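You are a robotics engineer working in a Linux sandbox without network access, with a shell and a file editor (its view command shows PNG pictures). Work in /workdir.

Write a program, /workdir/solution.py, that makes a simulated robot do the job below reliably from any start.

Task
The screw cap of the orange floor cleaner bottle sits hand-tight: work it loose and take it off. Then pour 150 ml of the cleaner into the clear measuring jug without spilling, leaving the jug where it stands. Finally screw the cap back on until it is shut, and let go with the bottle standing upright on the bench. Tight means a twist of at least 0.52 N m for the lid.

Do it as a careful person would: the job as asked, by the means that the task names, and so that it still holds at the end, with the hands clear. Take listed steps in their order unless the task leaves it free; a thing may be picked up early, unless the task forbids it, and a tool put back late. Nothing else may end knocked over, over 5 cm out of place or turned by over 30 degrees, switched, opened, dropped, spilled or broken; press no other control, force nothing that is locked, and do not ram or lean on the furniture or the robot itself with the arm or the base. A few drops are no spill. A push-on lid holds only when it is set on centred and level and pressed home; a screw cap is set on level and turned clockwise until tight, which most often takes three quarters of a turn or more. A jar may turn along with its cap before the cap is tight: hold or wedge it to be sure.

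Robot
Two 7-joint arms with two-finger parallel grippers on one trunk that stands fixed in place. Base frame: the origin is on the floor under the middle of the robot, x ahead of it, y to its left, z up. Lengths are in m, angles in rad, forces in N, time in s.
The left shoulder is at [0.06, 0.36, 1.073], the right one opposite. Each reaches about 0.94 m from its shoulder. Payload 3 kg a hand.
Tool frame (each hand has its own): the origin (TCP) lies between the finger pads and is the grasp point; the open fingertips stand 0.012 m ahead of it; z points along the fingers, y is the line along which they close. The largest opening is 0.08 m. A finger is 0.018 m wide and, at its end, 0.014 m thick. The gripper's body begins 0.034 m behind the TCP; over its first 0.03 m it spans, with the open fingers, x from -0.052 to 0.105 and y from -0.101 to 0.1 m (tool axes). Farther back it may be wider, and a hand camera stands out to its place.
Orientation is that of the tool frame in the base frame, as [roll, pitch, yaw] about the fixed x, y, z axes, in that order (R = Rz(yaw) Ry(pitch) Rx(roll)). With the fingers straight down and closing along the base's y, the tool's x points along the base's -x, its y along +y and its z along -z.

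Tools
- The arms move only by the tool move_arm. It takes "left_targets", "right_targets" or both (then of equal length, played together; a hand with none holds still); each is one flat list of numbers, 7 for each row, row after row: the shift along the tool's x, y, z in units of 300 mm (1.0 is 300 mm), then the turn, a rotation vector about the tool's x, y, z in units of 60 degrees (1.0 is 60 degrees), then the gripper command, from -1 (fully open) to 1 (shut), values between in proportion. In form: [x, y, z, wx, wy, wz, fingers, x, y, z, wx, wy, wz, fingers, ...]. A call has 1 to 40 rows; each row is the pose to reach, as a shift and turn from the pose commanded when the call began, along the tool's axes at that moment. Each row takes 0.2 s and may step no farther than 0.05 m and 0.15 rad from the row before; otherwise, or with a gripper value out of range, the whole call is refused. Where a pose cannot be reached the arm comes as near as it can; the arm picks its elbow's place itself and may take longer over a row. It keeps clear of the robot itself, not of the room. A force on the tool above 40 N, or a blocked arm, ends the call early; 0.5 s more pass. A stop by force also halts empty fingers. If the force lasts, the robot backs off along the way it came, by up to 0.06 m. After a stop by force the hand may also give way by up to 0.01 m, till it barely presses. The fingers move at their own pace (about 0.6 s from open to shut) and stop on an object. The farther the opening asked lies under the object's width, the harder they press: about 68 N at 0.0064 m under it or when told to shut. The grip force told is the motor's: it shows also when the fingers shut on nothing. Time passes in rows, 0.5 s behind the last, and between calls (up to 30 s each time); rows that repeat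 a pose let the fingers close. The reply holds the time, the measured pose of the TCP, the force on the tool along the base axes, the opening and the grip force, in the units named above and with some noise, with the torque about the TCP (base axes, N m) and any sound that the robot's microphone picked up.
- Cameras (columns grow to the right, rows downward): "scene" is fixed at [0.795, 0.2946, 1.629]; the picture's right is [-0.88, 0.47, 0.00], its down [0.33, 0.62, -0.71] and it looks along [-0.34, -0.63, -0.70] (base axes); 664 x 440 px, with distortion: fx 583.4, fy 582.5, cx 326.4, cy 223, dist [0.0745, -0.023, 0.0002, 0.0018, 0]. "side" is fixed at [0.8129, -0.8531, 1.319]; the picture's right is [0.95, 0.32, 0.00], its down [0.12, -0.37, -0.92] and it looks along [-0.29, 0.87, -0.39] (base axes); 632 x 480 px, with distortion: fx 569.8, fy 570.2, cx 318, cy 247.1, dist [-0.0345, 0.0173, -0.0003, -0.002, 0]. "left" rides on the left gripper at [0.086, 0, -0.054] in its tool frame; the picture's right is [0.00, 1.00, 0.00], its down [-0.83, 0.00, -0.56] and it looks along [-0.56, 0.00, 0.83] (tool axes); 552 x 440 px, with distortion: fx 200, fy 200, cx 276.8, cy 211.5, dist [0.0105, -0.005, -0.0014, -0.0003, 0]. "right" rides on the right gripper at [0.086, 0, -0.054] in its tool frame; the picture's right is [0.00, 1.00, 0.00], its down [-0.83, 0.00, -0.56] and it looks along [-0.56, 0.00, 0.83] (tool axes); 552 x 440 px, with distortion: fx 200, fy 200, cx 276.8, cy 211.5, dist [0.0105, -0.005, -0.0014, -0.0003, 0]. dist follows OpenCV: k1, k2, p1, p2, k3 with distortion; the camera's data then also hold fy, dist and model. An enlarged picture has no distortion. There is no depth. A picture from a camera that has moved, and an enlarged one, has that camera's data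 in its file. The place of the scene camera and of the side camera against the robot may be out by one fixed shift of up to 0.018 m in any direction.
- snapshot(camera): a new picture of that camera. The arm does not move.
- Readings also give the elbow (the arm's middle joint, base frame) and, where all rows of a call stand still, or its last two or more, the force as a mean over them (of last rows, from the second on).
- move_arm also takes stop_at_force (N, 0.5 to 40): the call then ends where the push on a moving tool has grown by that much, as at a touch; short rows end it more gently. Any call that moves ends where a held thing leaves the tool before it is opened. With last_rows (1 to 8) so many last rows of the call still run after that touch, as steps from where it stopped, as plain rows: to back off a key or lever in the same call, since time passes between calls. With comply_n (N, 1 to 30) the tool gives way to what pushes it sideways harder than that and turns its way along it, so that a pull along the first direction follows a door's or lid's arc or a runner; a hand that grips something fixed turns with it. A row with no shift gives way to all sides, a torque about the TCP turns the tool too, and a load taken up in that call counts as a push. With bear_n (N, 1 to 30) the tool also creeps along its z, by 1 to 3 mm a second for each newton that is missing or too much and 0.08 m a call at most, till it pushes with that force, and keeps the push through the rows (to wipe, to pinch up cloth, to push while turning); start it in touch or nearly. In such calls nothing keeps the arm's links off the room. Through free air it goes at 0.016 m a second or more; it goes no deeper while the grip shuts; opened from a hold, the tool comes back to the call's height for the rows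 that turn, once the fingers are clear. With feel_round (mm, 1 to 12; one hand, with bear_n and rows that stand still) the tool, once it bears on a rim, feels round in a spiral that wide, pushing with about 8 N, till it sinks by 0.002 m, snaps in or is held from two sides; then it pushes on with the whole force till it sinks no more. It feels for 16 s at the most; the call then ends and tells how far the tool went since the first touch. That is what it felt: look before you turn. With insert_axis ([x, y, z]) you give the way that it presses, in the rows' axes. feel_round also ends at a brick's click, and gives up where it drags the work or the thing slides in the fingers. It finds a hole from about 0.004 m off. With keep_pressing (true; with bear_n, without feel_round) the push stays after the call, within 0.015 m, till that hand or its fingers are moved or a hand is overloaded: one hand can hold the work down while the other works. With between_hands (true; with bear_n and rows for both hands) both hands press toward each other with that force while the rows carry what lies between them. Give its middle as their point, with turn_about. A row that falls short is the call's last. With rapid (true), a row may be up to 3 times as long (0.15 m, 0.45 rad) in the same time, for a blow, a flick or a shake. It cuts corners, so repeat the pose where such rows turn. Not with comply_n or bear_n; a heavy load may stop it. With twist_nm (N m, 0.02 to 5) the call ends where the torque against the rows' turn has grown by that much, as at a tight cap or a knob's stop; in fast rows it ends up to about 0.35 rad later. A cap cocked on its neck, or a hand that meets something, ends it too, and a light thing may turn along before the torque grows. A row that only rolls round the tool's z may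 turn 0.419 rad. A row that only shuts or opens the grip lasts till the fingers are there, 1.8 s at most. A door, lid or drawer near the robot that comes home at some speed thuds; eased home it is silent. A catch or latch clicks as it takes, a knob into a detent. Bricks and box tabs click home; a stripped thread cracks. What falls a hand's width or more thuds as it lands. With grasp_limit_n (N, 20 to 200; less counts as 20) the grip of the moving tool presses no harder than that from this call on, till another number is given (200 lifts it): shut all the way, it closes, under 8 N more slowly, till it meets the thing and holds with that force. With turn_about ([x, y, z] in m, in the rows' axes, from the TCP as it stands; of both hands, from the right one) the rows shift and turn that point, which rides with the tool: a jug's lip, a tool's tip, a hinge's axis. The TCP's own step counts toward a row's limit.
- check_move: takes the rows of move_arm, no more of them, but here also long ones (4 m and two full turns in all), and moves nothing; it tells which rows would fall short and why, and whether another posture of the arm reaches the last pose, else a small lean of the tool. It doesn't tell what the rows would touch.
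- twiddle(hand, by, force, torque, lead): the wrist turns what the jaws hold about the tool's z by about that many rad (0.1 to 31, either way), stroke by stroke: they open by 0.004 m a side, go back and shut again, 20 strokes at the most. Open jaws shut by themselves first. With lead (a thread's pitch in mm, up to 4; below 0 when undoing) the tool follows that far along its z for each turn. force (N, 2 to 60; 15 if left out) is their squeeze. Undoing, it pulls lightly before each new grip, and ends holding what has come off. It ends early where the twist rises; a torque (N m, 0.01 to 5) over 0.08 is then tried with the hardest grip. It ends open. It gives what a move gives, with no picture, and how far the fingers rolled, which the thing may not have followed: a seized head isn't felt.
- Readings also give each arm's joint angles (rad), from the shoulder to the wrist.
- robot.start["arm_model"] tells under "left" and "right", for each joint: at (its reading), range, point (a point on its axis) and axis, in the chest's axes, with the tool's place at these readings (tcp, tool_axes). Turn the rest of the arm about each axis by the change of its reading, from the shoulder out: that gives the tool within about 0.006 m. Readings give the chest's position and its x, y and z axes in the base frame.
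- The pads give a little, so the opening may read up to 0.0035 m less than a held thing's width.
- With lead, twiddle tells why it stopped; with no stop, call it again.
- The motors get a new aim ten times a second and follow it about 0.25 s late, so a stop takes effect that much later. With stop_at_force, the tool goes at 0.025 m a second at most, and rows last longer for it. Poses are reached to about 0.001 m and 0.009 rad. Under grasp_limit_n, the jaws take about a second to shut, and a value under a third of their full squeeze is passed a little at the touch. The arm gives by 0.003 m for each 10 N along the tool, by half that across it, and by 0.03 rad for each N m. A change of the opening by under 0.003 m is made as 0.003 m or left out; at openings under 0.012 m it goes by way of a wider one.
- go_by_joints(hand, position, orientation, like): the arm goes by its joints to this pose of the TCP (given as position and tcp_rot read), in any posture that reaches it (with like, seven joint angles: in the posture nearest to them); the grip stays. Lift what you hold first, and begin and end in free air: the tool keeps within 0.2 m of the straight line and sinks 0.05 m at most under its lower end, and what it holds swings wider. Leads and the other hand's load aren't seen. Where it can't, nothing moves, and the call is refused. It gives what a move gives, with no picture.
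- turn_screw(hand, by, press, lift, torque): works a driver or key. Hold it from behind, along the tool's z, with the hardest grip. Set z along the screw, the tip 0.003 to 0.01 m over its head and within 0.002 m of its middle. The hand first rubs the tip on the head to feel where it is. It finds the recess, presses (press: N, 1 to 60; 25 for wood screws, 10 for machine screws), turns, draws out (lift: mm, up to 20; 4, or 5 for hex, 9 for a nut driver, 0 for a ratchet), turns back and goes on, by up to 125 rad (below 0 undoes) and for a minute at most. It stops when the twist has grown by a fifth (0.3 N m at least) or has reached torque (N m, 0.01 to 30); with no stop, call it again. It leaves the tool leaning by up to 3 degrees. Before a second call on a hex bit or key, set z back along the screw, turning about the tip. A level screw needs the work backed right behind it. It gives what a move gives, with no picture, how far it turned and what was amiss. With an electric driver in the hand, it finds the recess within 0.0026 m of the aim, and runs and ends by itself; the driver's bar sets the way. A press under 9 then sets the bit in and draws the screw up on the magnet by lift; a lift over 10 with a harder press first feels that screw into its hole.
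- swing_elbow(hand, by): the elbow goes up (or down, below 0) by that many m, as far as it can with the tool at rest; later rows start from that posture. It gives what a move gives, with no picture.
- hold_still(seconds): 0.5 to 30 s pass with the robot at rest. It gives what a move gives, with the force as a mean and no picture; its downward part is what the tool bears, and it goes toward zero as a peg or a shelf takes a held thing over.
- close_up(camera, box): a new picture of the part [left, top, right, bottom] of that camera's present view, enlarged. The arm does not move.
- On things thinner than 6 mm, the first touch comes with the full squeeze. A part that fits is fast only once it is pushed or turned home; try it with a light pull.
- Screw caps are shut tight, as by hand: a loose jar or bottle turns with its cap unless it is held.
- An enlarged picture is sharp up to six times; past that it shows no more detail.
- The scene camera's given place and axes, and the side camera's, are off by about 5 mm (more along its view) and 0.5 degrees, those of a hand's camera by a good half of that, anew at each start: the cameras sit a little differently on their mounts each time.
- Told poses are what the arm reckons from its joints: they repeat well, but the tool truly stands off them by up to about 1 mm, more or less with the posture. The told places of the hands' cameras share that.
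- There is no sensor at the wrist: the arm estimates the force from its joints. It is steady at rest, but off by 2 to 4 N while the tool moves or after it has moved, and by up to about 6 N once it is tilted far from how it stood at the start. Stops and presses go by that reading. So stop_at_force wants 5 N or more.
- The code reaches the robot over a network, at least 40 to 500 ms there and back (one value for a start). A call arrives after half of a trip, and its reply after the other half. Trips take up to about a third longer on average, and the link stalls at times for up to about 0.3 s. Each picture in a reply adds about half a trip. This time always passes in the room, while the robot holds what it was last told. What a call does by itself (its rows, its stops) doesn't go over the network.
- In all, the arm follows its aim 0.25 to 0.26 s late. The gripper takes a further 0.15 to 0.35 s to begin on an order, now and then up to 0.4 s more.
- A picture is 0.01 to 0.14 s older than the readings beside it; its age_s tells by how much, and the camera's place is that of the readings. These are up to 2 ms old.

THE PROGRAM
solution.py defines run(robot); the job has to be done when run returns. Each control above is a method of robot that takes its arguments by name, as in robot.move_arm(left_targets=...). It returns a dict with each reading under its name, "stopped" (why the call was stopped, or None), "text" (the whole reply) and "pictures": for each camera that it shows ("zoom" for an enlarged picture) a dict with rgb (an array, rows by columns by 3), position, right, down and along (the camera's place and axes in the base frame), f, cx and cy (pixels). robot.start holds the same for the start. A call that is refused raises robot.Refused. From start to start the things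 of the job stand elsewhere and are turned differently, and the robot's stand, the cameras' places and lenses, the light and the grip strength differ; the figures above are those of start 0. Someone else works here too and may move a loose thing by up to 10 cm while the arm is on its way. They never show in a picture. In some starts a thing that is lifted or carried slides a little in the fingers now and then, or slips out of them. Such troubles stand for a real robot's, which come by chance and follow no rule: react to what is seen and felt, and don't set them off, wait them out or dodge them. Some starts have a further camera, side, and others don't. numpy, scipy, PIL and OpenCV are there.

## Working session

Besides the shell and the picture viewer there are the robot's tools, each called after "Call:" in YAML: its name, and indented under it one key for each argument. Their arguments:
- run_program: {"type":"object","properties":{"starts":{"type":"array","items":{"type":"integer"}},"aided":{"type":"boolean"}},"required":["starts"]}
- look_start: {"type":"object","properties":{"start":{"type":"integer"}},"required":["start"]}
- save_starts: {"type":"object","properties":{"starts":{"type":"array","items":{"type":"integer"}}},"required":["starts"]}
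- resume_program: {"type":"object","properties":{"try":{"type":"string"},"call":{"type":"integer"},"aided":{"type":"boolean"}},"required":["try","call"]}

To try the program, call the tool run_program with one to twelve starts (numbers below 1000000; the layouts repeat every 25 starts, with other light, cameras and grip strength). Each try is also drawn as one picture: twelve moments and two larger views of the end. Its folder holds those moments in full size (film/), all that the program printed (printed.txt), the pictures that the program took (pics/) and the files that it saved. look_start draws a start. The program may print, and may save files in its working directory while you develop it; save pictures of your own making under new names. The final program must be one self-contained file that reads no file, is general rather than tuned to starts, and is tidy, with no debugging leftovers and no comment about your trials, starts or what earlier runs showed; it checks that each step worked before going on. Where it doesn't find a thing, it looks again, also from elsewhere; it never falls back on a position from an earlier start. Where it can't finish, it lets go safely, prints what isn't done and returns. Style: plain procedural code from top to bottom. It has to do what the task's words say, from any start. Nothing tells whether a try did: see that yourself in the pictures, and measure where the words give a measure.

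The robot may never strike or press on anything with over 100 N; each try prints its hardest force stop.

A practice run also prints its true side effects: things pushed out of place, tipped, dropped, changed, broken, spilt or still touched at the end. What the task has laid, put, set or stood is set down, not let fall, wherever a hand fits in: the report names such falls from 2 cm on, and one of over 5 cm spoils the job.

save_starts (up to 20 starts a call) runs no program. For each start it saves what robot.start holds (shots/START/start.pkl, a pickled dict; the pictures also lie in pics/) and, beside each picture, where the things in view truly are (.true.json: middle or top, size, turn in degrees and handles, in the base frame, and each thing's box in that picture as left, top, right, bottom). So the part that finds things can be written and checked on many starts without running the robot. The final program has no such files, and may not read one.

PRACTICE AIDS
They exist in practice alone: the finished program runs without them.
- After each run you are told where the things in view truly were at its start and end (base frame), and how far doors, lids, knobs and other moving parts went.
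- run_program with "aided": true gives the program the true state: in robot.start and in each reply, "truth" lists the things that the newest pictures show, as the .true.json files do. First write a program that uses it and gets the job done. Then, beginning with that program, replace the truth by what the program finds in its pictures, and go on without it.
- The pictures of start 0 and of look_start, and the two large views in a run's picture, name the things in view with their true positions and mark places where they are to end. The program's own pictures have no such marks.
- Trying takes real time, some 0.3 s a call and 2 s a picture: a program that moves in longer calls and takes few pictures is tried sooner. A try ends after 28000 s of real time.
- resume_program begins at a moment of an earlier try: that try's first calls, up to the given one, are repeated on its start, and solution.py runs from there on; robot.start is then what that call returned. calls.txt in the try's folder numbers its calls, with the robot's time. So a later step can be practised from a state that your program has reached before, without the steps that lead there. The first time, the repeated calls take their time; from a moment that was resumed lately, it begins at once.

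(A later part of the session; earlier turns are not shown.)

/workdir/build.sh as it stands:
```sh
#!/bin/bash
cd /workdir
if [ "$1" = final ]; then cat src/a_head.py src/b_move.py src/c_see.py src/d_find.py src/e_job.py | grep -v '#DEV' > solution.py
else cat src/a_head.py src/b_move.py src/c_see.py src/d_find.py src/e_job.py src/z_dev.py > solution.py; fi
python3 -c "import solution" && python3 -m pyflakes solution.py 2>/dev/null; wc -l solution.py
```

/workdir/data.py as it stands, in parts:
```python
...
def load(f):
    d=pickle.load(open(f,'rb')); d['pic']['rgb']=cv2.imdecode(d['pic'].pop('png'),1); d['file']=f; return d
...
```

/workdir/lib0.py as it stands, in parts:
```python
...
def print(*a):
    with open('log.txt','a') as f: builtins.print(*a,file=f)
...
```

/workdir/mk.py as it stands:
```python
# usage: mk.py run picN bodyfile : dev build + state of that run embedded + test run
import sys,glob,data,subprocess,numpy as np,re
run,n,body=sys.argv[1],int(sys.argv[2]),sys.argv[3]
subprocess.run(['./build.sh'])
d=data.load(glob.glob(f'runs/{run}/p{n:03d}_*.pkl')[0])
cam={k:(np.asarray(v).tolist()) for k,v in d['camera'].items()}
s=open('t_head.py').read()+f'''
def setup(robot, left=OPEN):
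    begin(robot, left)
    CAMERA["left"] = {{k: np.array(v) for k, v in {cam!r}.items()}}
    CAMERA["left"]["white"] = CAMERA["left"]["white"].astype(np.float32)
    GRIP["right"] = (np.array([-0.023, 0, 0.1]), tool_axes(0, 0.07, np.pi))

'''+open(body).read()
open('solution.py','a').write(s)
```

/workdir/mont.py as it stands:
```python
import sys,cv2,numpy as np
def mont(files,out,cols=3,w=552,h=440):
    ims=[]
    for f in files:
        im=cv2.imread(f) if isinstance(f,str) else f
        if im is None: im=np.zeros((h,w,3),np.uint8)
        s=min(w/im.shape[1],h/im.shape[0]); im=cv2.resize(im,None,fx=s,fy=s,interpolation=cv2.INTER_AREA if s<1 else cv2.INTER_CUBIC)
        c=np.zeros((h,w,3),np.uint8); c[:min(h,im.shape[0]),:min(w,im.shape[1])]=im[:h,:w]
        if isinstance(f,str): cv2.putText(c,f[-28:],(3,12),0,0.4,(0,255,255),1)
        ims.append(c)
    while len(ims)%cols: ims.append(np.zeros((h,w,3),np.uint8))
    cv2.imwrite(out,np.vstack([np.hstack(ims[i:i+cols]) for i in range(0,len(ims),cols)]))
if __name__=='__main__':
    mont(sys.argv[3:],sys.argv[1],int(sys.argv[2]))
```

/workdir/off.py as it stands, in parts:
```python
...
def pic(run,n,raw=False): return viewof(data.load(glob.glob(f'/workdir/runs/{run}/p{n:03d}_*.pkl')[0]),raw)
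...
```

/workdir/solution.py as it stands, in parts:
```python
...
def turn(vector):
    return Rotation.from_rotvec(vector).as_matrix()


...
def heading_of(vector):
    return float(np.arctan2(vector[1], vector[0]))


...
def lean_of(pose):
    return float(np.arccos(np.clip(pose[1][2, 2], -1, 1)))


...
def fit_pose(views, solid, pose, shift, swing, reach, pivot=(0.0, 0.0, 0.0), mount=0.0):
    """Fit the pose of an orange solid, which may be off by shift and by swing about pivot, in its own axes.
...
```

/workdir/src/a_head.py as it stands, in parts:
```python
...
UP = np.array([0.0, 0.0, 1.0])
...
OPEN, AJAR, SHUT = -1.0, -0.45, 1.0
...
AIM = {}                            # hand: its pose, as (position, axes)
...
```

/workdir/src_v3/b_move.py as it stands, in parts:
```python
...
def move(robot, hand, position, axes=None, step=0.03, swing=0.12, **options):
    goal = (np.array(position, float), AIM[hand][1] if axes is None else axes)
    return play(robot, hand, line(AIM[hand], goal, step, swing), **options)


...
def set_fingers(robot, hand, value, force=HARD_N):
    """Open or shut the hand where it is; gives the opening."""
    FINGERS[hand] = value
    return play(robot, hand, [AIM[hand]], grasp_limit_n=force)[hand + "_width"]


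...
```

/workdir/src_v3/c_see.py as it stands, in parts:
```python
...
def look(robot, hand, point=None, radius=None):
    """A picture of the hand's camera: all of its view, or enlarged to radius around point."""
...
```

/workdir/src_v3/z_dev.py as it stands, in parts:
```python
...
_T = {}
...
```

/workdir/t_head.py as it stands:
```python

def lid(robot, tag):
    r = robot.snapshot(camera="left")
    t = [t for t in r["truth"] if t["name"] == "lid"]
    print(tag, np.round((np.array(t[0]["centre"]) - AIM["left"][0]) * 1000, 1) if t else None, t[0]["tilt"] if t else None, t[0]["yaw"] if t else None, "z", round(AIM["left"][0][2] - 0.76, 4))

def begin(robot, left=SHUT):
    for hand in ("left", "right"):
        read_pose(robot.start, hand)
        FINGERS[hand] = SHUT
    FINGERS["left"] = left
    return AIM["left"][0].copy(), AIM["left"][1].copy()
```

```bash
cd /workdir; python sm.py runs/040_*; for s in 4 34; do echo == $s; grep -B7 -A42 -m1 " inhand " runs/040_start$s/log.txt | sed 's/q=\[[^]]*\]//' | cut -c1-170; done
```

```text
040_start31 edge 0.608 neck[-0.5,-1.0,-0.0] neck[-0.5,-0.9,-0.0] z0.1/0.63 roll-4.5 onset 91.0 151ml neck[0.3,-1.2,-0.0] inhand[-0.1,-1.0,0.6] z3.0/0.66 roll4.4 z0.0/0.63
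040_start32 edge 0.604 neck[0.6,-0.5,-0.0] neck[0.6,-0.4,-0.1] z0.1/0.62 roll-4.5 onset 91.0 147ml neck[0.5,-0.7,0.0] inhand[0.6,-0.2,-0.2] z3.3/0.66 roll4.5 z0.5/0.64
040_start34 edge 0.61 neck[-0.1,0.9,-0.1] neck[-0.1,0.8,-0.1] z0.0/0.63 roll-4.2 onset 91.0 150ml neck[0.1,1.1,0.0] inhand[-1.9,1.4,13.4] 102 ONRIM inhand[-1.4,1.0,13.3] 103 ONRIM inhand[-2.7,2.1,13.4] 104 ONRIM 104 TROUBLE the cap does not slide onto the neck
040_start36 edge 0.558 neck[0.4,1.4,0.0] neck[0.3,1.4,0.0] z0.3/0.64 roll-4.5 onset 89.5 148ml neck[1.1,1.6,0.0] inhand[0.4,1.0,1.1] 94 ONRIM z3.1/0.68 roll4.5 z0.3/0.64
040_start37 edge 0.602 neck[0.2,-0.4,-0.0] neck[0.2,-0.2,-0.0] z0.2/0.61 roll-4.4 24:jug0.49[3.3,-10.9] 50:jug0.49[3.3,-11.9] onset 88.0 147ml neck[-0.3,-0.7,0.0] inhand[-0.2,0.3,-0.1] z3.2/0.65 roll4.4 z0.1/0.62
040_start4 edge 0.604 neck[0.1,0.0,-0.0] neck[0.1,0.0,-0.1] z0.2/0.62 roll-4.5 19 ODD regrip 0.03 onset 89.5 149ml neck[-0.7,-0.1,0.0] inhand[-4.0,1.2,15.9] 98 ONRIM inhand[-2.5,0.8,20.5] 99 ONRIM inhand[-0.4,-1.2,21.8] 100 ONRIM 100 TROUBLE the cap does not slide onto the neck
040_start43 edge 0.65 neck[0.3,-0.2,-0.0] neck[0.3,-0.1,-0.0] z0.2/0.62 roll-4.7 onset 89.5 148ml neck[0.3,-1.1,0.0] inhand[-0.4,-0.3,-0.7] z3.0/0.67 roll4.6 z0.0/0.63
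040_start50 edge 0.6 neck[-0.0,0.1,0.0] neck[-0.1,0.1,0.1] z0.5/0.64 roll-4.4 25 ODD regrip 0.11 onset 89.5 149ml neck[0.1,-0.0,0.0] inhand[0.6,0.2,0.2] z3.3/0.66 roll4.7 104 TROUBLE the left hand met something on its way
040_start55 edge 0.646 neck[-0.1,1.5,-0.0] neck[-0.2,1.5,-0.0] z0.3/0.61 roll-4.5 onset 89.5 148ml neck[0.5,0.9,0.0] inhand[-0.2,1.2,0.1] z3.3/0.67 roll4.7 STOP  (the readings are from after the stop); the commanded pose is n EXTRA {'fingers rolled': 4.695, 'strokes': 3} z0.6/0.63 roll0.0 z0.6/0.63
040_start68 edge 0.652 neck[0.7,0.4,0.0] neck[0.6,0.4,0.0] z0.3/0.63 roll-4.7 onset 89.5 149ml neck[0.1,0.1,0.0] inhand[-0.3,-0.5,0.4] z3.4/0.67 roll4.5 z0.4/0.62
== 4
L t=375 p=[0.7387, 0.3296, 0.7745] F=[0.6, -0.4, 2.1] Tz=-0.09 w=0.0393  
L t=378 p=[0.7372, 0.329, 0.8597] F=[0.3, 0.2, -1.4] Tz=-0.24 w=0.0386  
L t=379 p=[0.7372, 0.329, 0.8597] F=[0.3, 0.1, -1.4] Tz=-0.23 w=0.0386  
L t=382 p=[0.7058, 0.1698, 1.0448] F=[0.1, -0.1, -1.6] Tz=-0.18 w=0.0386  
L t=383 p=[0.7062, 0.1703, 1.0448] F=[-0.1, 0.1, -1.4] Tz=-0.19 w=0.0386  
L t=386 p=[0.6903, 0.1295, 1.045] F=[-0.2, 0.8, 0.3] Tz=-0.20 w=0.0386  
L t=386 p=[0.6903, 0.1295, 1.0448] F=[-0.2, 0.8, 0.2] Tz=-0.20 w=0.0386  
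# 98 inhand [-0.0013, 0.001, -0.0158] 0.1029 0.2588 OFF [-4.0, 1.2, 15.9] yaw -37 tilt 5.9/2
L t=388 p=[0.6927, 0.1269, 1.0315] F=[-0.7, -0.3, -0.5] Tz=-0.01 w=0.0386  
L t=389 p=[0.6927, 0.1269, 1.0314] F=[-0.6, 0.0, -0.4] Tz=-0.01 w=0.0386  
L t=391 p=[0.6921, 0.1269, 1.0241] F=[-1.4, -0.5, 1.2] Tz=-0.09 w=0.0386  stopped in row 7 (left hand): the force on the tool changed by as much as was asked; the command
# 98 ONRIM
L t=408 p=[0.6943, 0.1295, 1.0232] F=[-6.5, -3.0, 8.8] Tz=-0.20 w=0.0386  
L t=410 p=[0.6949, 0.1304, 1.0395] F=[-2.4, -2.7, -2.4] Tz=-0.23 w=0.0386  
L t=411 p=[0.6915, 0.1309, 1.0451] F=[1.5, -2.1, -1.0] Tz=-0.09 w=0.0386  
L t=412 p=[0.6913, 0.131, 1.0451] F=[1.0, -2.2, -0.6] Tz=-0.13 w=0.0386  
# 99 inhand [0.0005, -0.0001, -0.0115] 0.1348 0.2558 OFF [-2.5, 0.8, 20.5] yaw -37 tilt 7.7/6
L t=414 p=[0.6912, 0.1287, 1.0277] F=[1.7, -2.1, 1.5] Tz=-0.18 w=0.0386  
L t=414 p=[0.6912, 0.1287, 1.0277] F=[1.7, -2.3, 1.0] Tz=-0.18 w=0.0386  
L t=416 p=[0.6911, 0.1286, 1.0227] F=[0.2, -0.9, 0.4] Tz=-0.20 w=0.0386  stopped in row 7 (left hand): the force on the tool changed by as much as was asked; the commande
# 99 ONRIM
L t=434 p=[0.6906, 0.1285, 1.0227] F=[1.5, 0.1, 8.7] Tz=-0.25 w=0.0386  
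L t=435 p=[0.69, 0.1281, 1.0405] F=[0.5, -1.4, 0.2] Tz=-0.16 w=0.0386  
L t=436 p=[0.6905, 0.1288, 1.0446] F=[0.9, 0.1, -1.3] Tz=-0.16 w=0.0386  
L t=437 p=[0.6905, 0.1293, 1.0443] F=[1.1, -0.1, -1.3] Tz=-0.19 w=0.0386  
# 100 inhand [0.0021, -0.0015, -0.0105] 0.0024 0.3184 OFF [-0.4, -1.2, 21.8] yaw -37 tilt 0.1/8
L t=439 p=[0.6881, 0.1307, 1.0269] F=[4.5, -2.7, 1.6] Tz=0.09 w=0.0386  
L t=440 p=[0.688, 0.1307, 1.027] F=[4.2, -2.6, 1.7] Tz=0.10 w=0.0386  
L t=442 p=[0.6883, 0.131, 1.0226] F=[1.6, -1.5, 0.5] Tz=-0.07 w=0.0386  stopped in row 7 (left hand): the force on the tool changed by as much as was asked; the commanded
# 100 ONRIM
L t=459 p=[0.687, 0.131, 1.0226] F=[2.8, -2.7, 7.7] Tz=-0.22 w=0.0386  
L t=460 p=[0.6869, 0.1312, 1.0404] F=[0.6, -0.5, -1.9] Tz=-0.16 w=0.0386  
# 100 TROUBLE the cap does not slide onto the neck
L t=461 p=[0.6869, 0.1312, 1.0401] F=[0.6, -0.5, -1.9] Tz=-0.16 w=0.0386  
L t=464 p=[0.6863, 0.1316, 1.0385] F=[-0.1, -0.2, -0.5] Tz=-0.11 w=0.0386  stopped in row 12 (left hand): the force on the tool changed by as much as was asked; the comma
L t=466 p=[0.6864, 0.1317, 1.0387] F=[-0.1, -0.6, 0.0] Tz=-0.11 w=0.0798  
L t=468 p=[0.686, 0.1321, 1.1598] F=[1.4, -1.9, 0.0] Tz=-0.12 w=0.0798  
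L t=471 p=[0.7096, 0.3505, 1.1197] F=[0.1, 0.0, -1.4] Tz=0.00 w=0.0798  
R t=472 p=[0.673, 0.1299, 0.8606] F=[6.1, 1.1, 1.9] Tz=0.06 w=0.0596  
R t=473 p=[0.673, 0.1298, 0.8606] F=[6.3, 0.9, 2.0] Tz=0.07 w=0.0798  
R t=475 p=[0.5728, 0.1283, 0.8903] F=[5.9, 0.3, 1.8] Tz=0.13 w=0.0798  
== 34
L t=430 p=[0.7414, 0.3011, 0.7746] F=[1.4, -0.7, 1.3] Tz=0.09 w=0.0390  
L t=433 p=[0.74, 0.301, 0.8595] F=[1.2, 0.0, 0.0] Tz=-0.07 w=0.0387  
L t=434 p=[0.7401, 0.301, 0.8597] F=[1.1, -0.1, -0.1] Tz=-0.08 w=0.0387  
L t=437 p=[0.7115, 0.1404, 1.0447] F=[1.4, -0.2, -0.1] Tz=-0.09 w=0.0387  
L t=438 p=[0.7115, 0.1405, 1.0447] F=[1.5, -0.1, 0.0] Tz=-0.09 w=0.0387  
L t=442 p=[0.695, 0.1007, 1.0448] F=[1.8, 0.5, 0.6] Tz=-0.02 w=0.0387  
L t=442 p=[0.695, 0.1007, 1.0448] F=[1.9, 0.5, 0.5] Tz=-0.02 w=0.0387  
# 102 inhand [-0.0, 0.0001, -0.0164] 0.0855 0.2975 OFF [-1.9, 1.4, 13.4] yaw -36 tilt 4.9/1
L t=444 p=[0.6961, 0.1004, 1.032] F=[1.4, 0.1, -0.3] Tz=0.05 w=0.0387  
L t=445 p=[0.6961, 0.1004, 1.0322] F=[1.6, -0.4, 0.0] Tz=0.05 w=0.0387  
L t=448 p=[0.6963, 0.1001, 1.0209] F=[1.7, -0.2, 0.6] Tz=0.06 w=0.0387  stopped in row 10 (left hand): the force on the tool changed by as much as was asked; the commande
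# 102 ONRIM
L t=465 p=[0.6956, 0.1008, 1.0208] F=[0.1, -1.8, 8.7] Tz=-0.01 w=0.0384  
L t=467 p=[0.696, 0.102, 1.0404] F=[1.5, -0.4, 0.1] Tz=-0.07 w=0.0387  
L t=468 p=[0.6949, 0.1012, 1.0444] F=[1.9, 0.0, -1.0] Tz=-0.03 w=0.0387  
L t=469 p=[0.6948, 0.1009, 1.0448] F=[1.5, -0.3, -0.8] Tz=-0.04 w=0.0387  
# 103 inhand [0.0008, -0.0005, -0.0165] 0.0956 0.3227 OFF [-1.4, 1.0, 13.3] yaw -36 tilt 5.5/6
L t=471 p=[0.6958, 0.1004, 1.0328] F=[2.4, -0.4, 0.3] Tz=0.04 w=0.0387  
L t=472 p=[0.6954, 0.1, 1.0325] F=[1.9, -0.4, 0.6] Tz=0.05 w=0.0387  
L t=475 p=[0.6958, 0.1001, 1.0209] F=[1.5, 0.4, -0.5] Tz=0.01 w=0.0387  stopped in row 10 (left hand): the force on the tool changed by as much as was asked; the commande
# 103 ONRIM
L t=492 p=[0.6961, 0.0993, 1.0209] F=[0.5, 1.3, 9.8] Tz=-0.11 w=0.0384  
L t=494 p=[0.6962, 0.0996, 1.0407] F=[1.8, -0.7, 0.6] Tz=-0.10 w=0.0384  
L t=495 p=[0.6954, 0.1013, 1.0441] F=[1.0, -0.2, 0.5] Tz=-0.06 w=0.0384  
L t=496 p=[0.6954, 0.1013, 1.044] F=[0.8, -0.7, -0.5] Tz=-0.07 w=0.0384  
# 104 inhand [-0.0002, 0.0002, -0.0166] 0.089 0.2827 OFF [-2.7, 2.1, 13.4] yaw -35 tilt 5.1/5
L t=498 p=[0.6968, 0.0994, 1.0332] F=[1.4, 0.4, -0.2] Tz=-0.01 w=0.0387  
L t=499 p=[0.6969, 0.0997, 1.0328] F=[0.8, 0.5, -0.1] Tz=-0.03 w=0.0387  
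L t=501 p=[0.6965, 0.0994, 1.0208] F=[0.2, 0.9, -0.1] Tz=0.06 w=0.0387  stopped in row 10 (left hand): the force on the tool changed by as much as was asked; the commande
# 104 ONRIM
L t=519 p=[0.6964, 0.0995, 1.0207] F=[-0.2, -0.5, 9.1] Tz=-0.04 w=0.0387  
L t=520 p=[0.6966, 0.0999, 1.0404] F=[1.7, -0.1, 0.9] Tz=-0.02 w=0.0387  
# 104 TROUBLE the cap does not slide onto the neck
L t=521 p=[0.6965, 0.1, 1.0404] F=[1.4, -0.1, 0.7] Tz=-0.02 w=0.0387  
L t=527 p=[0.6966, 0.0997, 1.0207] F=[1.8, -1.0, 0.4] Tz=0.11 w=0.0387  stopped in row 26 (left hand): the force on the tool changed by as much as was asked; the commande
L t=529 p=[0.6967, 0.0997, 1.0209] F=[2.1, -1.1, 0.1] Tz=0.09 w=0.0800  
L t=531 p=[0.6964, 0.0999, 1.1594] F=[1.0, -0.7, 0.0] Tz=-0.18 w=0.0800  
L t=535 p=[0.7154, 0.3203, 1.1203] F=[0.7, 1.8, -0.2] Tz=0.08 w=0.0800  
R t=536 p=[0.6794, 0.0992, 0.8586] F=[1.4, -0.2, 2.4] Tz=0.05 w=0.0598  
R t=537 p=[0.6794, 0.0992, 0.8586] F=[1.7, -0.1, 2.7] Tz=0.06 w=0.0797  
R t=540 p=[0.5796, 0.0975, 0.889] F=[2.7, -0.9, 3.6] Tz=0.14 w=0.0797  
```

```bash
cd /workdir; echo == 50; tail -32 runs/040_start50/log.txt | cut -c1-250; echo == 55; grep -n -B10 -A6 "40 N\|exceed\|overload\|above" runs/040_start55/log.txt | cut -c1-250 | head -50
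```

```text
== 50
L t=444 p=[0.7364, 0.2903, 0.7739] F=[1.2, -1.6, 0.5] Tz=0.05 w=0.0801 q=[-0.4, 0.9, 0.5, 1.6, -0.6, 0.8, -1.0] 
L t=447 p=[0.7364, 0.2903, 0.774] F=[1.2, -1.6, 0.5] Tz=0.04 w=0.0392 q=[-0.4, 0.9, 0.5, 1.6, -0.6, 0.8, -1.0] 
L t=450 p=[0.7371, 0.2917, 0.8602] F=[1.3, -1.7, -1.8] Tz=0.02 w=0.0392 q=[-0.4, 0.8, 0.6, 1.7, -0.5, 0.9, -1.1] 
L t=451 p=[0.7371, 0.2916, 0.8601] F=[1.3, -1.6, -1.9] Tz=0.01 w=0.0392 q=[-0.4, 0.8, 0.6, 1.7, -0.5, 0.9, -1.1] 
L t=454 p=[0.7009, 0.1383, 1.0448] F=[1.1, -1.0, -1.3] Tz=-0.12 w=0.0392 q=[-0.3, 0.5, 0.8, 1.5, -0.4, 1.2, -0.9] 
L t=455 p=[0.7009, 0.1383, 1.0446] F=[0.8, -0.9, -1.5] Tz=-0.11 w=0.0392 q=[-0.3, 0.5, 0.8, 1.5, -0.4, 1.2, -0.9] 
L t=458 p=[0.6853, 0.0989, 1.0455] F=[1.3, -0.5, -1.1] Tz=0.07 w=0.0392 q=[-0.1, 0.5, 0.6, 1.6, -0.3, 1.2, -0.0] 
L t=460 p=[0.6853, 0.099, 1.0454] F=[1.3, -0.6, -1.1] Tz=0.08 w=0.0392 q=[-0.1, 0.5, 0.6, 1.6, -0.3, 1.2, -0.0] 
# 102 inhand [0.0006, -0.0, -0.0142] 0.0254 0.7226 OFF [0.6, 0.2, 0.2] yaw -35 tilt 1.5/0
L t=462 p=[0.6864, 0.099, 1.0298] F=[1.0, -1.2, -1.5] Tz=0.02 w=0.0392 q=[-0.1, 0.5, 0.6, 1.5, -0.3, 1.2, -0.0] 
L t=462 p=[0.6863, 0.099, 1.0298] F=[1.0, -1.2, -1.5] Tz=0.02 w=0.0392 q=[-0.1, 0.5, 0.6, 1.5, -0.3, 1.2, -0.0] 
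L t=466 p=[0.6864, 0.0987, 1.0043] F=[-1.1, -0.7, 0.0] Tz=-0.02 w=0.0392 q=[-0.1, 0.6, 0.6, 1.6, -0.3, 1.1, -0.0] stopped in row 15 (left hand): the force on the tool changed by as much as was asked; the commanded pose now l
L t=468 p=[0.6864, 0.0986, 1.0043] F=[-0.1, -1.8, -0.5] Tz=-0.01 w=0.0582 q=[-0.1, 0.6, 0.6, 1.6, -0.3, 1.2, -0.0] 
L t=469 p=[0.6866, 0.0984, 1.0699] F=[0.0, -0.7, -1.1] Tz=-0.11 w=0.0582 q=[-0.1, 0.5, 0.6, 1.5, -0.3, 1.3, -0.0] 
L t=471 p=[0.6864, 0.0989, 1.07] F=[0.3, -0.8, -1.1] Tz=-0.08 w=0.0801 q=[-0.1, 0.5, 0.6, 1.5, -0.3, 1.3, -0.0] 
L t=473 p=[0.6863, 0.0988, 1.0702] F=[0.1, -0.8, -0.7] Tz=-0.07 w=0.0801 q=[-0.1, 0.5, 0.6, 1.5, -0.3, 1.3, 0.0] 
L t=478 p=[0.6866, 0.0992, 1.07] F=[0.6, -2.2, -2.1] Tz=0.04 w=0.0801 q=[0.1, 0.4, 0.3, 1.5, -0.1, 1.2, 1.7] 
L t=485 p=[0.6861, 0.0986, 1.0698] F=[1.3, -0.4, -1.6] Tz=-0.01 w=0.0801 q=[-0.2, 0.5, 0.7, 1.5, -0.3, 1.3, -0.6] 
# 104 onneck [0.6859, 0.0992, 0.9913] 0.6563 OFF [-0.1, 0.2, 0.3] yaw -1 tilt 0.0/0
L t=487 p=[0.6861, 0.0994, 1.0467] F=[1.0, -1.8, -0.5] Tz=0.07 w=0.0801 q=[-0.1, 0.5, 0.6, 1.5, -0.3, 1.2, -0.0] 
L t=490 p=[0.6851, 0.0986, 1.0051] F=[0.2, -0.5, 0.0] Tz=0.00 w=0.0801 q=[-0.1, 0.5, 0.6, 1.6, -0.3, 1.1, -0.0] 
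L t=521 p=[0.6861, 0.0972, 1.0037] F=[2.5, -3.8, -1.6] Tz=0.05 w=0.0591 q=[-0.1, 0.5, 0.6, 1.6, -0.3, 1.1, -1.0] the twist at the wrist rose to the torque asked for EXTRA {'fingers rolled': 4.695, 'strokes': 4}
L t=522 p=[0.6861, 0.0972, 1.0037] F=[2.5, -3.8, -1.5] Tz=0.06 w=0.0591 q=[-0.1, 0.5, 0.6, 1.6, -0.3, 1.1, -1.0] 
L t=523 p=[0.6857, 0.0997, 1.0255] F=[0.2, -1.2, -1.3] Tz=-0.16 w=0.0594 q=[-0.1, 0.5, 0.6, 1.6, -0.3, 1.1, -1.0] stopped in row 5 (left hand): the force on the tool passed its limit at 54 N (the readings are from after the 
# 104 TROUBLE the left hand met something on its way
L t=525 p=[0.6851, 0.0992, 1.0235] F=[0.4, -1.6, -0.7] Tz=0.00 w=0.0801 q=[-0.1, 0.5, 0.6, 1.6, -0.3, 1.1, -1.0] 
L t=526 p=[0.6851, 0.0988, 1.16] F=[1.3, -1.3, -2.5] Tz=-0.18 w=0.0801 q=[-0.1, 0.5, 0.6, 1.3, -0.3, 1.5, -1.0] 
L t=529 p=[0.7054, 0.3202, 1.1201] F=[1.7, -0.4, -3.8] Tz=0.07 w=0.0801 q=[-0.7, 0.3, 0.7, 1.7, 0.4, 1.2, -1.7] 
R t=531 p=[0.6714, 0.1038, 0.8819] F=[-1.0, -2.4, 1.6] Tz=0.33 w=0.0599 q=[0.6, 0.9, 0.2, 1.7, -2.3, 1.3, -0.6] 
R t=534 p=[0.6721, 0.1044, 0.862] F=[0.3, -1.3, 4.0] Tz=0.35 w=0.0599 q=[0.6, 0.9, 0.2, 1.6, -2.3, 1.3, -0.5] stopped in row 13 (right hand): the force on the tool changed by as much as was asked; the commanded pose now 
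R t=535 p=[0.6712, 0.1041, 0.8621] F=[0.5, -1.1, 3.9] Tz=0.26 w=0.0798 q=[0.6, 0.9, 0.2, 1.6, -2.3, 1.3, -0.5] 
R t=538 p=[0.5713, 0.1066, 0.8881] F=[0.7, -2.0, 4.7] Tz=0.37 w=0.0798 q=[0.7, 0.7, 0.3, 1.9, -2.2, 1.5, -0.5] 
== 55
245-L t=363 p=[0.7324, 0.0996, 1.0045] F=[0.8, 1.0, 1.2] Tz=0.07 w=0.0389 q=[0.2, 0.6, 0.2, 1.4, -0.2, 1.2, -0.1] stopped in row 16 (left hand): the force on the tool changed by as much as was asked; the commanded pose now l
246-L t=364 p=[0.7324, 0.0996, 1.0044] F=[0.9, 1.3, 0.8] Tz=0.06 w=0.0580 q=[0.2, 0.6, 0.2, 1.4, -0.2, 1.2, -0.1] 
247-L t=366 p=[0.7319, 0.0998, 1.0706] F=[0.4, 0.8, -1.1] Tz=-0.02 w=0.0580 q=[0.2, 0.6, 0.3, 1.2, -0.1, 1.3, -0.2] 
248-L t=367 p=[0.7319, 0.0998, 1.0705] F=[0.4, 0.6, -1.3] Tz=-0.01 w=0.0801 q=[0.2, 0.6, 0.3, 1.2, -0.1, 1.3, -0.2] 
249-L t=369 p=[0.7323, 0.1004, 1.0704] F=[-0.4, 0.7, -0.6] Tz=0.04 w=0.0801 q=[0.2, 0.6, 0.2, 1.2, -0.1, 1.3, -0.0] 
250-L t=373 p=[0.7325, 0.0996, 1.0694] F=[-0.8, 1.8, 1.8] Tz=-0.03 w=0.0801 q=[0.4, 0.6, -0.0, 1.3, 0.0, 1.3, 1.6] 
251-L t=380 p=[0.7324, 0.0996, 1.07] F=[0.1, 0.9, 1.5] Tz=0.00 w=0.0801 q=[0.2, 0.6, 0.3, 1.2, -0.2, 1.3, -0.7] 
252-# 100 onneck [0.7322, 0.0998, 0.9913] 0.6672 OFF [0.2, 0.8, 0.3] yaw 1 tilt 0.0/0
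253-L t=382 p=[0.7325, 0.0996, 1.0463] F=[-0.6, 1.5, 1.1] Tz=0.10 w=0.0801 q=[0.2, 0.6, 0.2, 1.3, -0.1, 1.3, -0.2] 
254-L t=384 p=[0.7314, 0.1, 1.0056] F=[0.1, 1.6, 1.6] Tz=0.10 w=0.0801 q=[0.2, 0.6, 0.2, 1.4, -0.1, 1.2, -0.2] 
255:L t=405 p=[0.7325, 0.099, 1.0039] F=[0.7, 1.0, 0.5] Tz=0.01 w=0.0599 q=[0.0, 0.7, 0.4, 1.4, -0.3, 1.2, -1.7] the force on the tool passed its limit at 40 N (the readings are from after the stop); the commanded pose is n EXTRA {'fingers rolled': 4
256-L t=406 p=[0.7324, 0.099, 1.0036] F=[0.6, 0.9, 1.3] Tz=0.02 w=0.0588 q=[0.0, 0.7, 0.4, 1.4, -0.3, 1.2, -1.7] 
257-L t=408 p=[0.732, 0.099, 1.0701] F=[0.7, -0.1, 0.0] Tz=-0.02 w=0.0588 q=[0.1, 0.6, 0.5, 1.2, -0.3, 1.3, -1.7] 
258-L t=409 p=[0.7319, 0.0995, 1.0699] F=[0.6, 0.6, 0.4] Tz=0.00 w=0.0798 q=[0.1, 0.6, 0.5, 1.2, -0.3, 1.3, -1.7] 
259-L t=413 p=[0.7322, 0.0993, 1.0703] F=[0.5, 0.7, 0.3] Tz=0.11 w=0.0798 q=[0.2, 0.6, 0.2, 1.3, -0.1, 1.3, -0.1] 
260-L t=418 p=[0.7324, 0.1002, 1.0691] F=[0.8, -0.1, 2.0] Tz=0.13 w=0.0798 q=[0.4, 0.6, -0.1, 1.3, 0.0, 1.3, 1.5] 
261-L t=424 p=[0.7325, 0.1004, 1.0705] F=[0.4, 0.7, 0.9] Tz=0.07 w=0.0798 q=[0.2, 0.6, 0.3, 1.3, -0.2, 1.3, -0.7] 
```

```bash
cd /workdir; grep -n -A4 twiddle runs/040_start50/calls.txt | tail -8; ls runs/040_start50/p10[34]*; cat > /tmp/b1.py <<'EOF'
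def state(robot, tag):
    r = robot.hold_still(seconds=0.5)
    look(robot, "left", AIM["left"][0], 0.06)
    t = _T["lid"]
    print(tag, r["left_width"], r["left_grasp_force"], r["left_contact_force"], r["left_wrist_torque"][2], np.round(AIM["left"][0], 4), np.round(AIM["left"][1].T @ (t["centre"] - AIM["left"][0]) * 1000), t["yaw"], t["tilt"])

def run(robot):
    setup(robot, AJAR)
    state(robot, "start")
    p, a = AIM["left"]
    print(move(robot, "left", p - 0.01 * UP, step=0.003, stop_at_force=20)["stopped"]); state(robot, "down")
    print(move(robot, "left", p + 0.03 * UP, step=0.003, stop_at_force=12)["stopped"]); state(robot, "up")
    set_fingers(robot, "left", OPEN); state(robot, "open")
    print(move(robot, "left", p + 0.03 * UP, step=0.003, stop_at_force=12)["stopped"]); state(robot, "up")
EOF
python mk.py 040_start50 104 /tmp/b1.py
```

```text
69-69 127.5 s move_arm
70-70 128.7 s hold_still
--
313:313 520.9 s twiddle
314-314 521.9 s move_arm
315-315 523.4 s move_arm
316-316 524.6 s move_arm
317-317 526.5 s move_arm
runs/040_start50/p103_look_from_both_sides.pkl
runs/040_start50/p104_look_from_both_sides.pkl
1247 solution.py
```

Call:
resume_program:
  try: "040_start50"
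  call: 313
  aided: true

```text
start 50: the program ran to its end; ended at 538 s after 14 calls; force stops 0; side effects: floor cleaner is still touched; picture: runs/041_start50/film.png
truly, at the start (base frame, m): floor cleaner bottle middle [0.676, -0.081, 0.884], turned 177.0 degrees; measuring jug middle [0.711, -0.26, 0.832], turned 107.0 degrees; lid middle [0.676, -0.081, 0.999], turned 177.0 degrees
truly, at the end (base frame, m): floor cleaner bottle middle [0.685, 0.099, 0.886], turned 179.0 degrees; measuring jug middle [0.711, -0.26, 0.832], turned 107.0 degrees; lid middle [0.679, 0.099, 1.001], turned 92.0 degrees; hand scanner middle [0.99, 0.09, 0.844], turned 90.0 degrees; scanner trigger middle [0.992, 0.09, 0.866], slid to -0.0 (shut 0.0, open 0.005); returned shampoo bottle middle [0.915, 0.335, 0.85], turned -90.0 degrees; returned shampoo flip lid middle [0.915, 0.335, 0.945], turned to -0.0 degrees (shut 0.0, open 150.0)
truly, parts that move: returned shampoo flip lid turns from 0 (shut) to 150 (open) degrees: -0 at the start, -0 to -0 on the way, -0 at the end; scanner trigger slides from 0 (shut) to 5 (open) mm: -0 at the start, -0 to -0 on the way, -0 at the end; printer lid turns from 0 (shut) to 105 (open) degrees: -0 at the start, -0 to -0 on the way, -0 at the end; blue shampoo flip lid turns from 0 (shut) to 150 (open) degrees: -0 at the start, -0 to -0 on the way, -0 at the end
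start 0.0591 0.1 [2.5, -3.8, -1.5] 0.06 [0.6862 0.0971 1.0035] [  5. -10.   3.] 91.0 4
None
down 0.0594 0.0 [0.3, -1.7, -0.3] 0.08 [0.6857 0.0972 0.9936] [ 2. -7. -7.] 92.0 3
None
up 0.0594 0.0 [-0.1, -0.9, -1.2] -0.12 [0.686  0.0967 1.0334] [ 2. -7. 32.] 92.0 3
open 0.0801 0.1 [-0.1, -0.9, -1.3] -0.12 [0.686  0.0968 1.0334] [ 2. -7. 32.] 92.0 3
None
up 0.0801 0.0 [-0.2, -0.8, -1.2] -0.13 [0.686  0.0968 1.0333] [ 2. -7. 32.] 92.0 3
```

```bash
cd /workdir; cat off.py; cat > /tmp/h1.py <<'EOF'
import sys; sys.path.insert(0,'/workdir')
from off import *
import glob, data
import solution as S
for f in sorted(glob.glob('runs/03[1-9]_*/p*_set_cap_on.pkl')+glob.glob('runs/040_*/p*_set_cap_on.pkl')):
    run=f.split('/')[1]; n=int(f.split('/')[-1][1:4])
    d=pic(run,n); view=d['view'] if isinstance(d,dict) and 'view' in d else d
    raw=data.load(f); position,axes=raw['aim']['left']; t=raw['truth']['lid']
    out=[]
    for slid in (0,0.006,0.012,0.018):
        pose,share,_=S.fit_pose([view],S.CAP,(position-(S.CAP_GRIP_Z+slid)*S.UP,S.turn((S.heading_of(axes[:,1])-S.DOWN)*S.UP)),[0.003,0.0003,0.004],[0.005,0.15,0],0.008,pivot=(S.CAP_GRIP_Z+slid)*S.UP)
        out.append('%.2f %s %.0f'%(share,np.round((pose[0]+pose[1][:,2]*0.012-t['centre'])*1000,1).tolist(),np.degrees(S.lean_of(pose))))
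    print(run,n,t['tilt'],' | '.join(out))
EOF
./build.sh; python /tmp/h1.py
```

```text
# offline access to the program's parts
import numpy as np,cv2,geo,data,glob
from mont import mont
for _f in ('a_head','b_move','c_see','d_find','e_job'): exec(open(f'/workdir/src/{_f}.py').read())
np.set_printoptions(suppress=True,precision=4,linewidth=170)
LOG=[]
def log(*a): LOG.append(a)
def off(*a): return ''
def jugaxis(t): return above(np.array(t['centre'])-.0165*ahead(np.radians(t['yaw'])),0)
def viewof(d,raw=False):
    p=d['pic']; c=d['camera']; v=dict(as_view(p),colour=cv2.GaussianBlur(p['rgb'].astype(np.float32),(0,0),1)/c['white'],d=d)
    return v if raw else remounted(v,c['error'])
def pic(run,n,raw=False): return viewof(data.load(glob.glob(f'/workdir/runs/{run}/p{n:03d}_*.pkl')[0]),raw)
def pics(run,tag,raw=False): return [viewof(d,raw) for d in data.find(run,tag)]
def image(view):
    im=np.clip(view['colour'][:,:,::-1]*150,0,255).astype(np.uint8).copy(); cv2.putText(im,view['d']['file'].split('runs/')[1][:-4],(3,16),0,0.6,(0,255,255),1); return im
def draw(view,solid,im=None,col=(0,255,0)):
    if im is None: im=image(view)
    s,sh,n,l=outline(view,solid)
    for u in project(view,marks_on(solid,s,sh)): cv2.circle(im,tuple(np.round(u*8).astype(int).tolist()),6,col,-1,cv2.LINE_AA,3)
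    return im
1247 solution.py
031_start1 88 0 0.66 [0.1, 1.1, 0.5] 0 | 0.70 [0.6, 0.7, -0.1] 1 | 0.16 [-0.4, 1.3, -9.6] 2 | 0.25 [-1.4, 2.0, -19.2] 6
031_start10 90 1 0.70 [-0.5, 0.6, -0.1] 2 | 0.71 [-0.4, 0.4, -0.3] 2 | 0.69 [-0.2, 0.3, -0.4] 3 | 0.19 [-3.3, 2.5, -20.5] 4
031_start10 95 2 0.66 [-1.1, 0.7, 0.0] 0 | 0.70 [-0.8, 0.6, -0.3] 1 | 0.70 [-0.7, 0.4, -0.5] 2 | 0.20 [-3.0, 1.8, -20.4] 6
031_start12 129 0 0.68 [-0.5, 0.6, 0.6] 0 | 0.67 [-0.3, 0.4, 0.4] 1 | 0.68 [-0.0, 0.2, 0.1] 2 | 0.20 [-1.4, 1.0, -18.8] 3
031_start13 89 0 0.70 [-0.7, 0.1, 0.1] 1 | 0.72 [-0.5, -0.0, -0.0] 1 | 0.72 [-0.4, -0.1, -0.2] 2 | 0.22 [-2.8, 1.7, -19.7] 9
031_start17 167 0 0.72 [0.2, 1.0, 0.9] 1 | 0.72 [0.4, 0.8, 0.7] 1 | 0.16 [-3.1, 2.8, -8.5] 0 | 0.13 [-2.0, 2.2, -17.0] 0
031_start21 98 0 0.74 [0.3, 0.6, 0.2] 1 | 0.73 [0.4, 0.5, 0.1] 1 | 0.74 [0.6, 0.4, -0.1] 2 | 0.22 [-1.8, 1.8, -20.7] 6
031_start5 93 1 0.68 [-0.4, 1.0, 0.5] 0 | 0.69 [-0.1, 0.7, 0.1] 0 | 0.70 [0.2, 0.5, -0.1] 1 | 0.20 [-2.4, 2.3, -18.8] 10
031_start8 95 1 0.75 [0.2, 0.5, -0.7] 2 | 0.76 [0.3, 0.4, -0.9] 2 | 0.74 [0.4, 0.3, -1.0] 2 | 0.24 [-2.2, 2.1, -20.2] 5
032_start14 98 1 0.72 [-1.1, 0.5, -0.1] 1 | 0.72 [-0.8, 0.3, -0.3] 2 | 0.71 [-0.4, -0.0, -0.7] 3 | 0.18 [-4.6, 3.3, -17.4] 6
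032_start16 97 0 0.70 [-2.3, 0.9, 1.9] 1 | 0.68 [-1.1, 0.2, 0.9] 1 | 0.22 [-5.4, 2.7, -14.9] 9 | 0.20 [-3.1, 1.3, -17.7] 5
032_start19 97 0 0.70 [0.0, -0.6, -0.4] 2 | 0.72 [0.2, -0.8, -0.6] 2 | 0.73 [0.5, -1.0, -0.9] 3 | 0.24 [-2.5, 1.0, -19.6] 8
032_start20 99 0 0.73 [0.4, -0.1, -0.2] 1 | 0.73 [0.5, -0.2, -0.3] 1 | 0.74 [0.7, -0.3, -0.5] 2 | 0.15 [-1.1, 0.8, -17.3] 1
032_start22 96 0 0.74 [-0.9, -0.3, 0.4] 0 | 0.72 [-0.6, -0.6, 0.1] 1 | 0.71 [-0.4, -0.7, -0.1] 1 | 0.22 [-2.1, 0.8, -20.3] 8
032_start23 102 0 0.71 [-0.2, -0.3, 0.1] 1 | 0.72 [0.1, -0.4, -0.1] 2 | 0.73 [0.3, -0.5, -0.3] 2 | 0.24 [-1.2, 0.3, -21.0] 6
032_start24 93 0 0.69 [0.1, -0.1, 0.4] 1 | 0.75 [0.8, -0.7, -0.3] 3 | 0.19 [-3.0, 1.3, -6.7] 1 | 0.23 [-1.7, 0.7, -19.9] 4
039_start15 93 0 0.68 [0.1, -0.1, -0.4] 2 | 0.67 [0.2, -0.2, -0.6] 2 | 0.69 [0.4, -0.3, -0.8] 3 | 0.19 [-1.0, 0.6, -19.1] 3
039_start16 96 0 0.71 [-0.6, 0.6, -0.1] 0 | 0.71 [-0.3, 0.4, -0.3] 1 | 0.14 [-2.0, 1.3, -10.7] 1 | 0.17 [-2.9, 2.1, -19.4] 0
039_start17 95 1 0.70 [-0.1, 1.1, 1.1] 1 | 0.74 [0.6, 0.7, 0.5] 2 | 0.19 [-3.3, 2.9, -7.9] 0 | 0.17 [-4.2, 3.5, -14.6] 4
039_start19 99 0 0.74 [0.4, 0.2, 0.4] 2 | 0.75 [0.5, 0.1, 0.2] 3 | 0.76 [0.6, 0.0, 0.1] 3 | 0.27 [-2.3, 2.0, -18.8] 10
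039_start2 101 0 0.75 [-0.3, 0.6, 0.1] 1 | 0.75 [-0.2, 0.5, -0.0] 2 | 0.74 [-0.1, 0.4, -0.2] 2 | 0.19 [-1.7, 1.5, -19.7] 6
039_start23 103 0 0.72 [0.3, -0.3, -0.5] 1 | 0.72 [0.4, -0.4, -0.7] 2 | 0.73 [0.6, -0.5, -0.9] 2 | 0.26 [-1.0, 0.5, -20.5] 9
039_start3 93 1 0.73 [-0.7, -0.4, 0.3] 1 | 0.74 [-0.5, -0.5, 0.1] 1 | 0.72 [-0.3, -0.7, -0.2] 2 | 0.22 [-2.3, 0.5, -20.3] 9
040_start31 97 0 0.68 [-0.1, -0.9, 0.6] 2 | 0.68 [-0.0, -1.0, 0.4] 2 | 0.70 [0.1, -1.1, 0.3] 3 | 0.22 [-1.5, 0.3, -20.8] 5
040_start32 106 1 0.81 [0.6, -0.2, -0.2] 2 | 0.81 [0.7, -0.2, -0.4] 2 | 0.21 [-0.3, 0.3, -11.6] 3 | 0.19 [-2.0, 1.7, -20.2] 3
040_start34 102 1 0.33 [-2.2, 1.6, 13.6] 6 | 0.87 [-0.0, 0.4, -0.2] 1 | 0.87 [0.0, 0.4, -0.3] 2 | 0.86 [0.1, 0.3, -0.4] 2
040_start34 103 6 0.32 [-1.4, 1.0, 13.3] 5 | 0.82 [0.2, 0.2, -0.5] 7 | 0.83 [0.3, 0.1, -0.5] 7 | 0.83 [0.4, 0.1, -0.7] 7
040_start34 104 5 0.29 [-2.5, 2.0, 13.5] 5 | 0.83 [-0.4, 0.8, -0.3] 5 | 0.84 [-0.3, 0.8, -0.4] 5 | 0.86 [-0.2, 0.7, -0.5] 6
040_start36 94 0 0.73 [0.3, 1.0, 1.2] 0 | 0.72 [0.6, 0.9, 1.0] 0 | 0.17 [-2.3, 2.3, -6.7] 2 | 0.16 [-1.5, 2.1, -18.5] 2
040_start37 95 1 0.67 [-0.2, 0.4, 0.0] 1 | 0.67 [0.0, 0.1, -0.5] 3 | 0.69 [0.2, -0.2, -0.9] 5 | 0.69 [0.4, -0.3, -1.1] 5
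040_start4 98 2 0.26 [-3.9, 1.2, 15.9] 6 | 0.86 [-1.2, -0.1, 0.7] 0 | 0.85 [-1.0, -0.3, 0.3] 1 | 0.85 [-0.9, -0.4, 0.1] 2
040_start4 99 6 0.26 [-2.3, 0.7, 20.5] 7 | 0.83 [-0.7, -0.1, 0.7] 5 | 0.83 [-0.6, -0.2, 0.5] 6 | 0.84 [-0.4, -0.3, 0.3] 6
040_start4 100 8 0.28 [-0.4, -1.2, 22.4] 3 | 0.81 [-1.1, -0.3, 1.0] 7 | 0.82 [-1.0, -0.3, 0.9] 8 | 0.82 [-0.9, -0.4, 0.7] 8
040_start43 94 1 0.73 [-0.4, -0.3, -0.7] 1 | 0.71 [-0.2, -0.5, -0.9] 2 | 0.71 [-0.1, -0.6, -1.1] 2 | 0.14 [-1.7, 0.7, -20.4] 5
040_start50 102 0 0.73 [0.5, 0.2, 0.3] 1 | 0.73 [0.7, 0.1, 0.1] 2 | 0.73 [0.9, -0.1, -0.1] 2 | 0.26 [-1.0, 1.0, -19.5] 6
040_start55 98 0 0.72 [-0.2, 1.2, 0.1] 1 | 0.74 [-0.0, 1.1, -0.0] 1 | 0.73 [0.1, 1.0, -0.2] 2 | 0.26 [-2.7, 2.9, -18.6] 10
040_start68 95 0 0.71 [-0.3, -0.5, 0.4] 1 | 0.72 [-0.0, -0.6, 0.2] 1 | 0.73 [0.2, -0.8, -0.1] 2 | 0.17 [-1.7, 0.1, -18.0] 5
```

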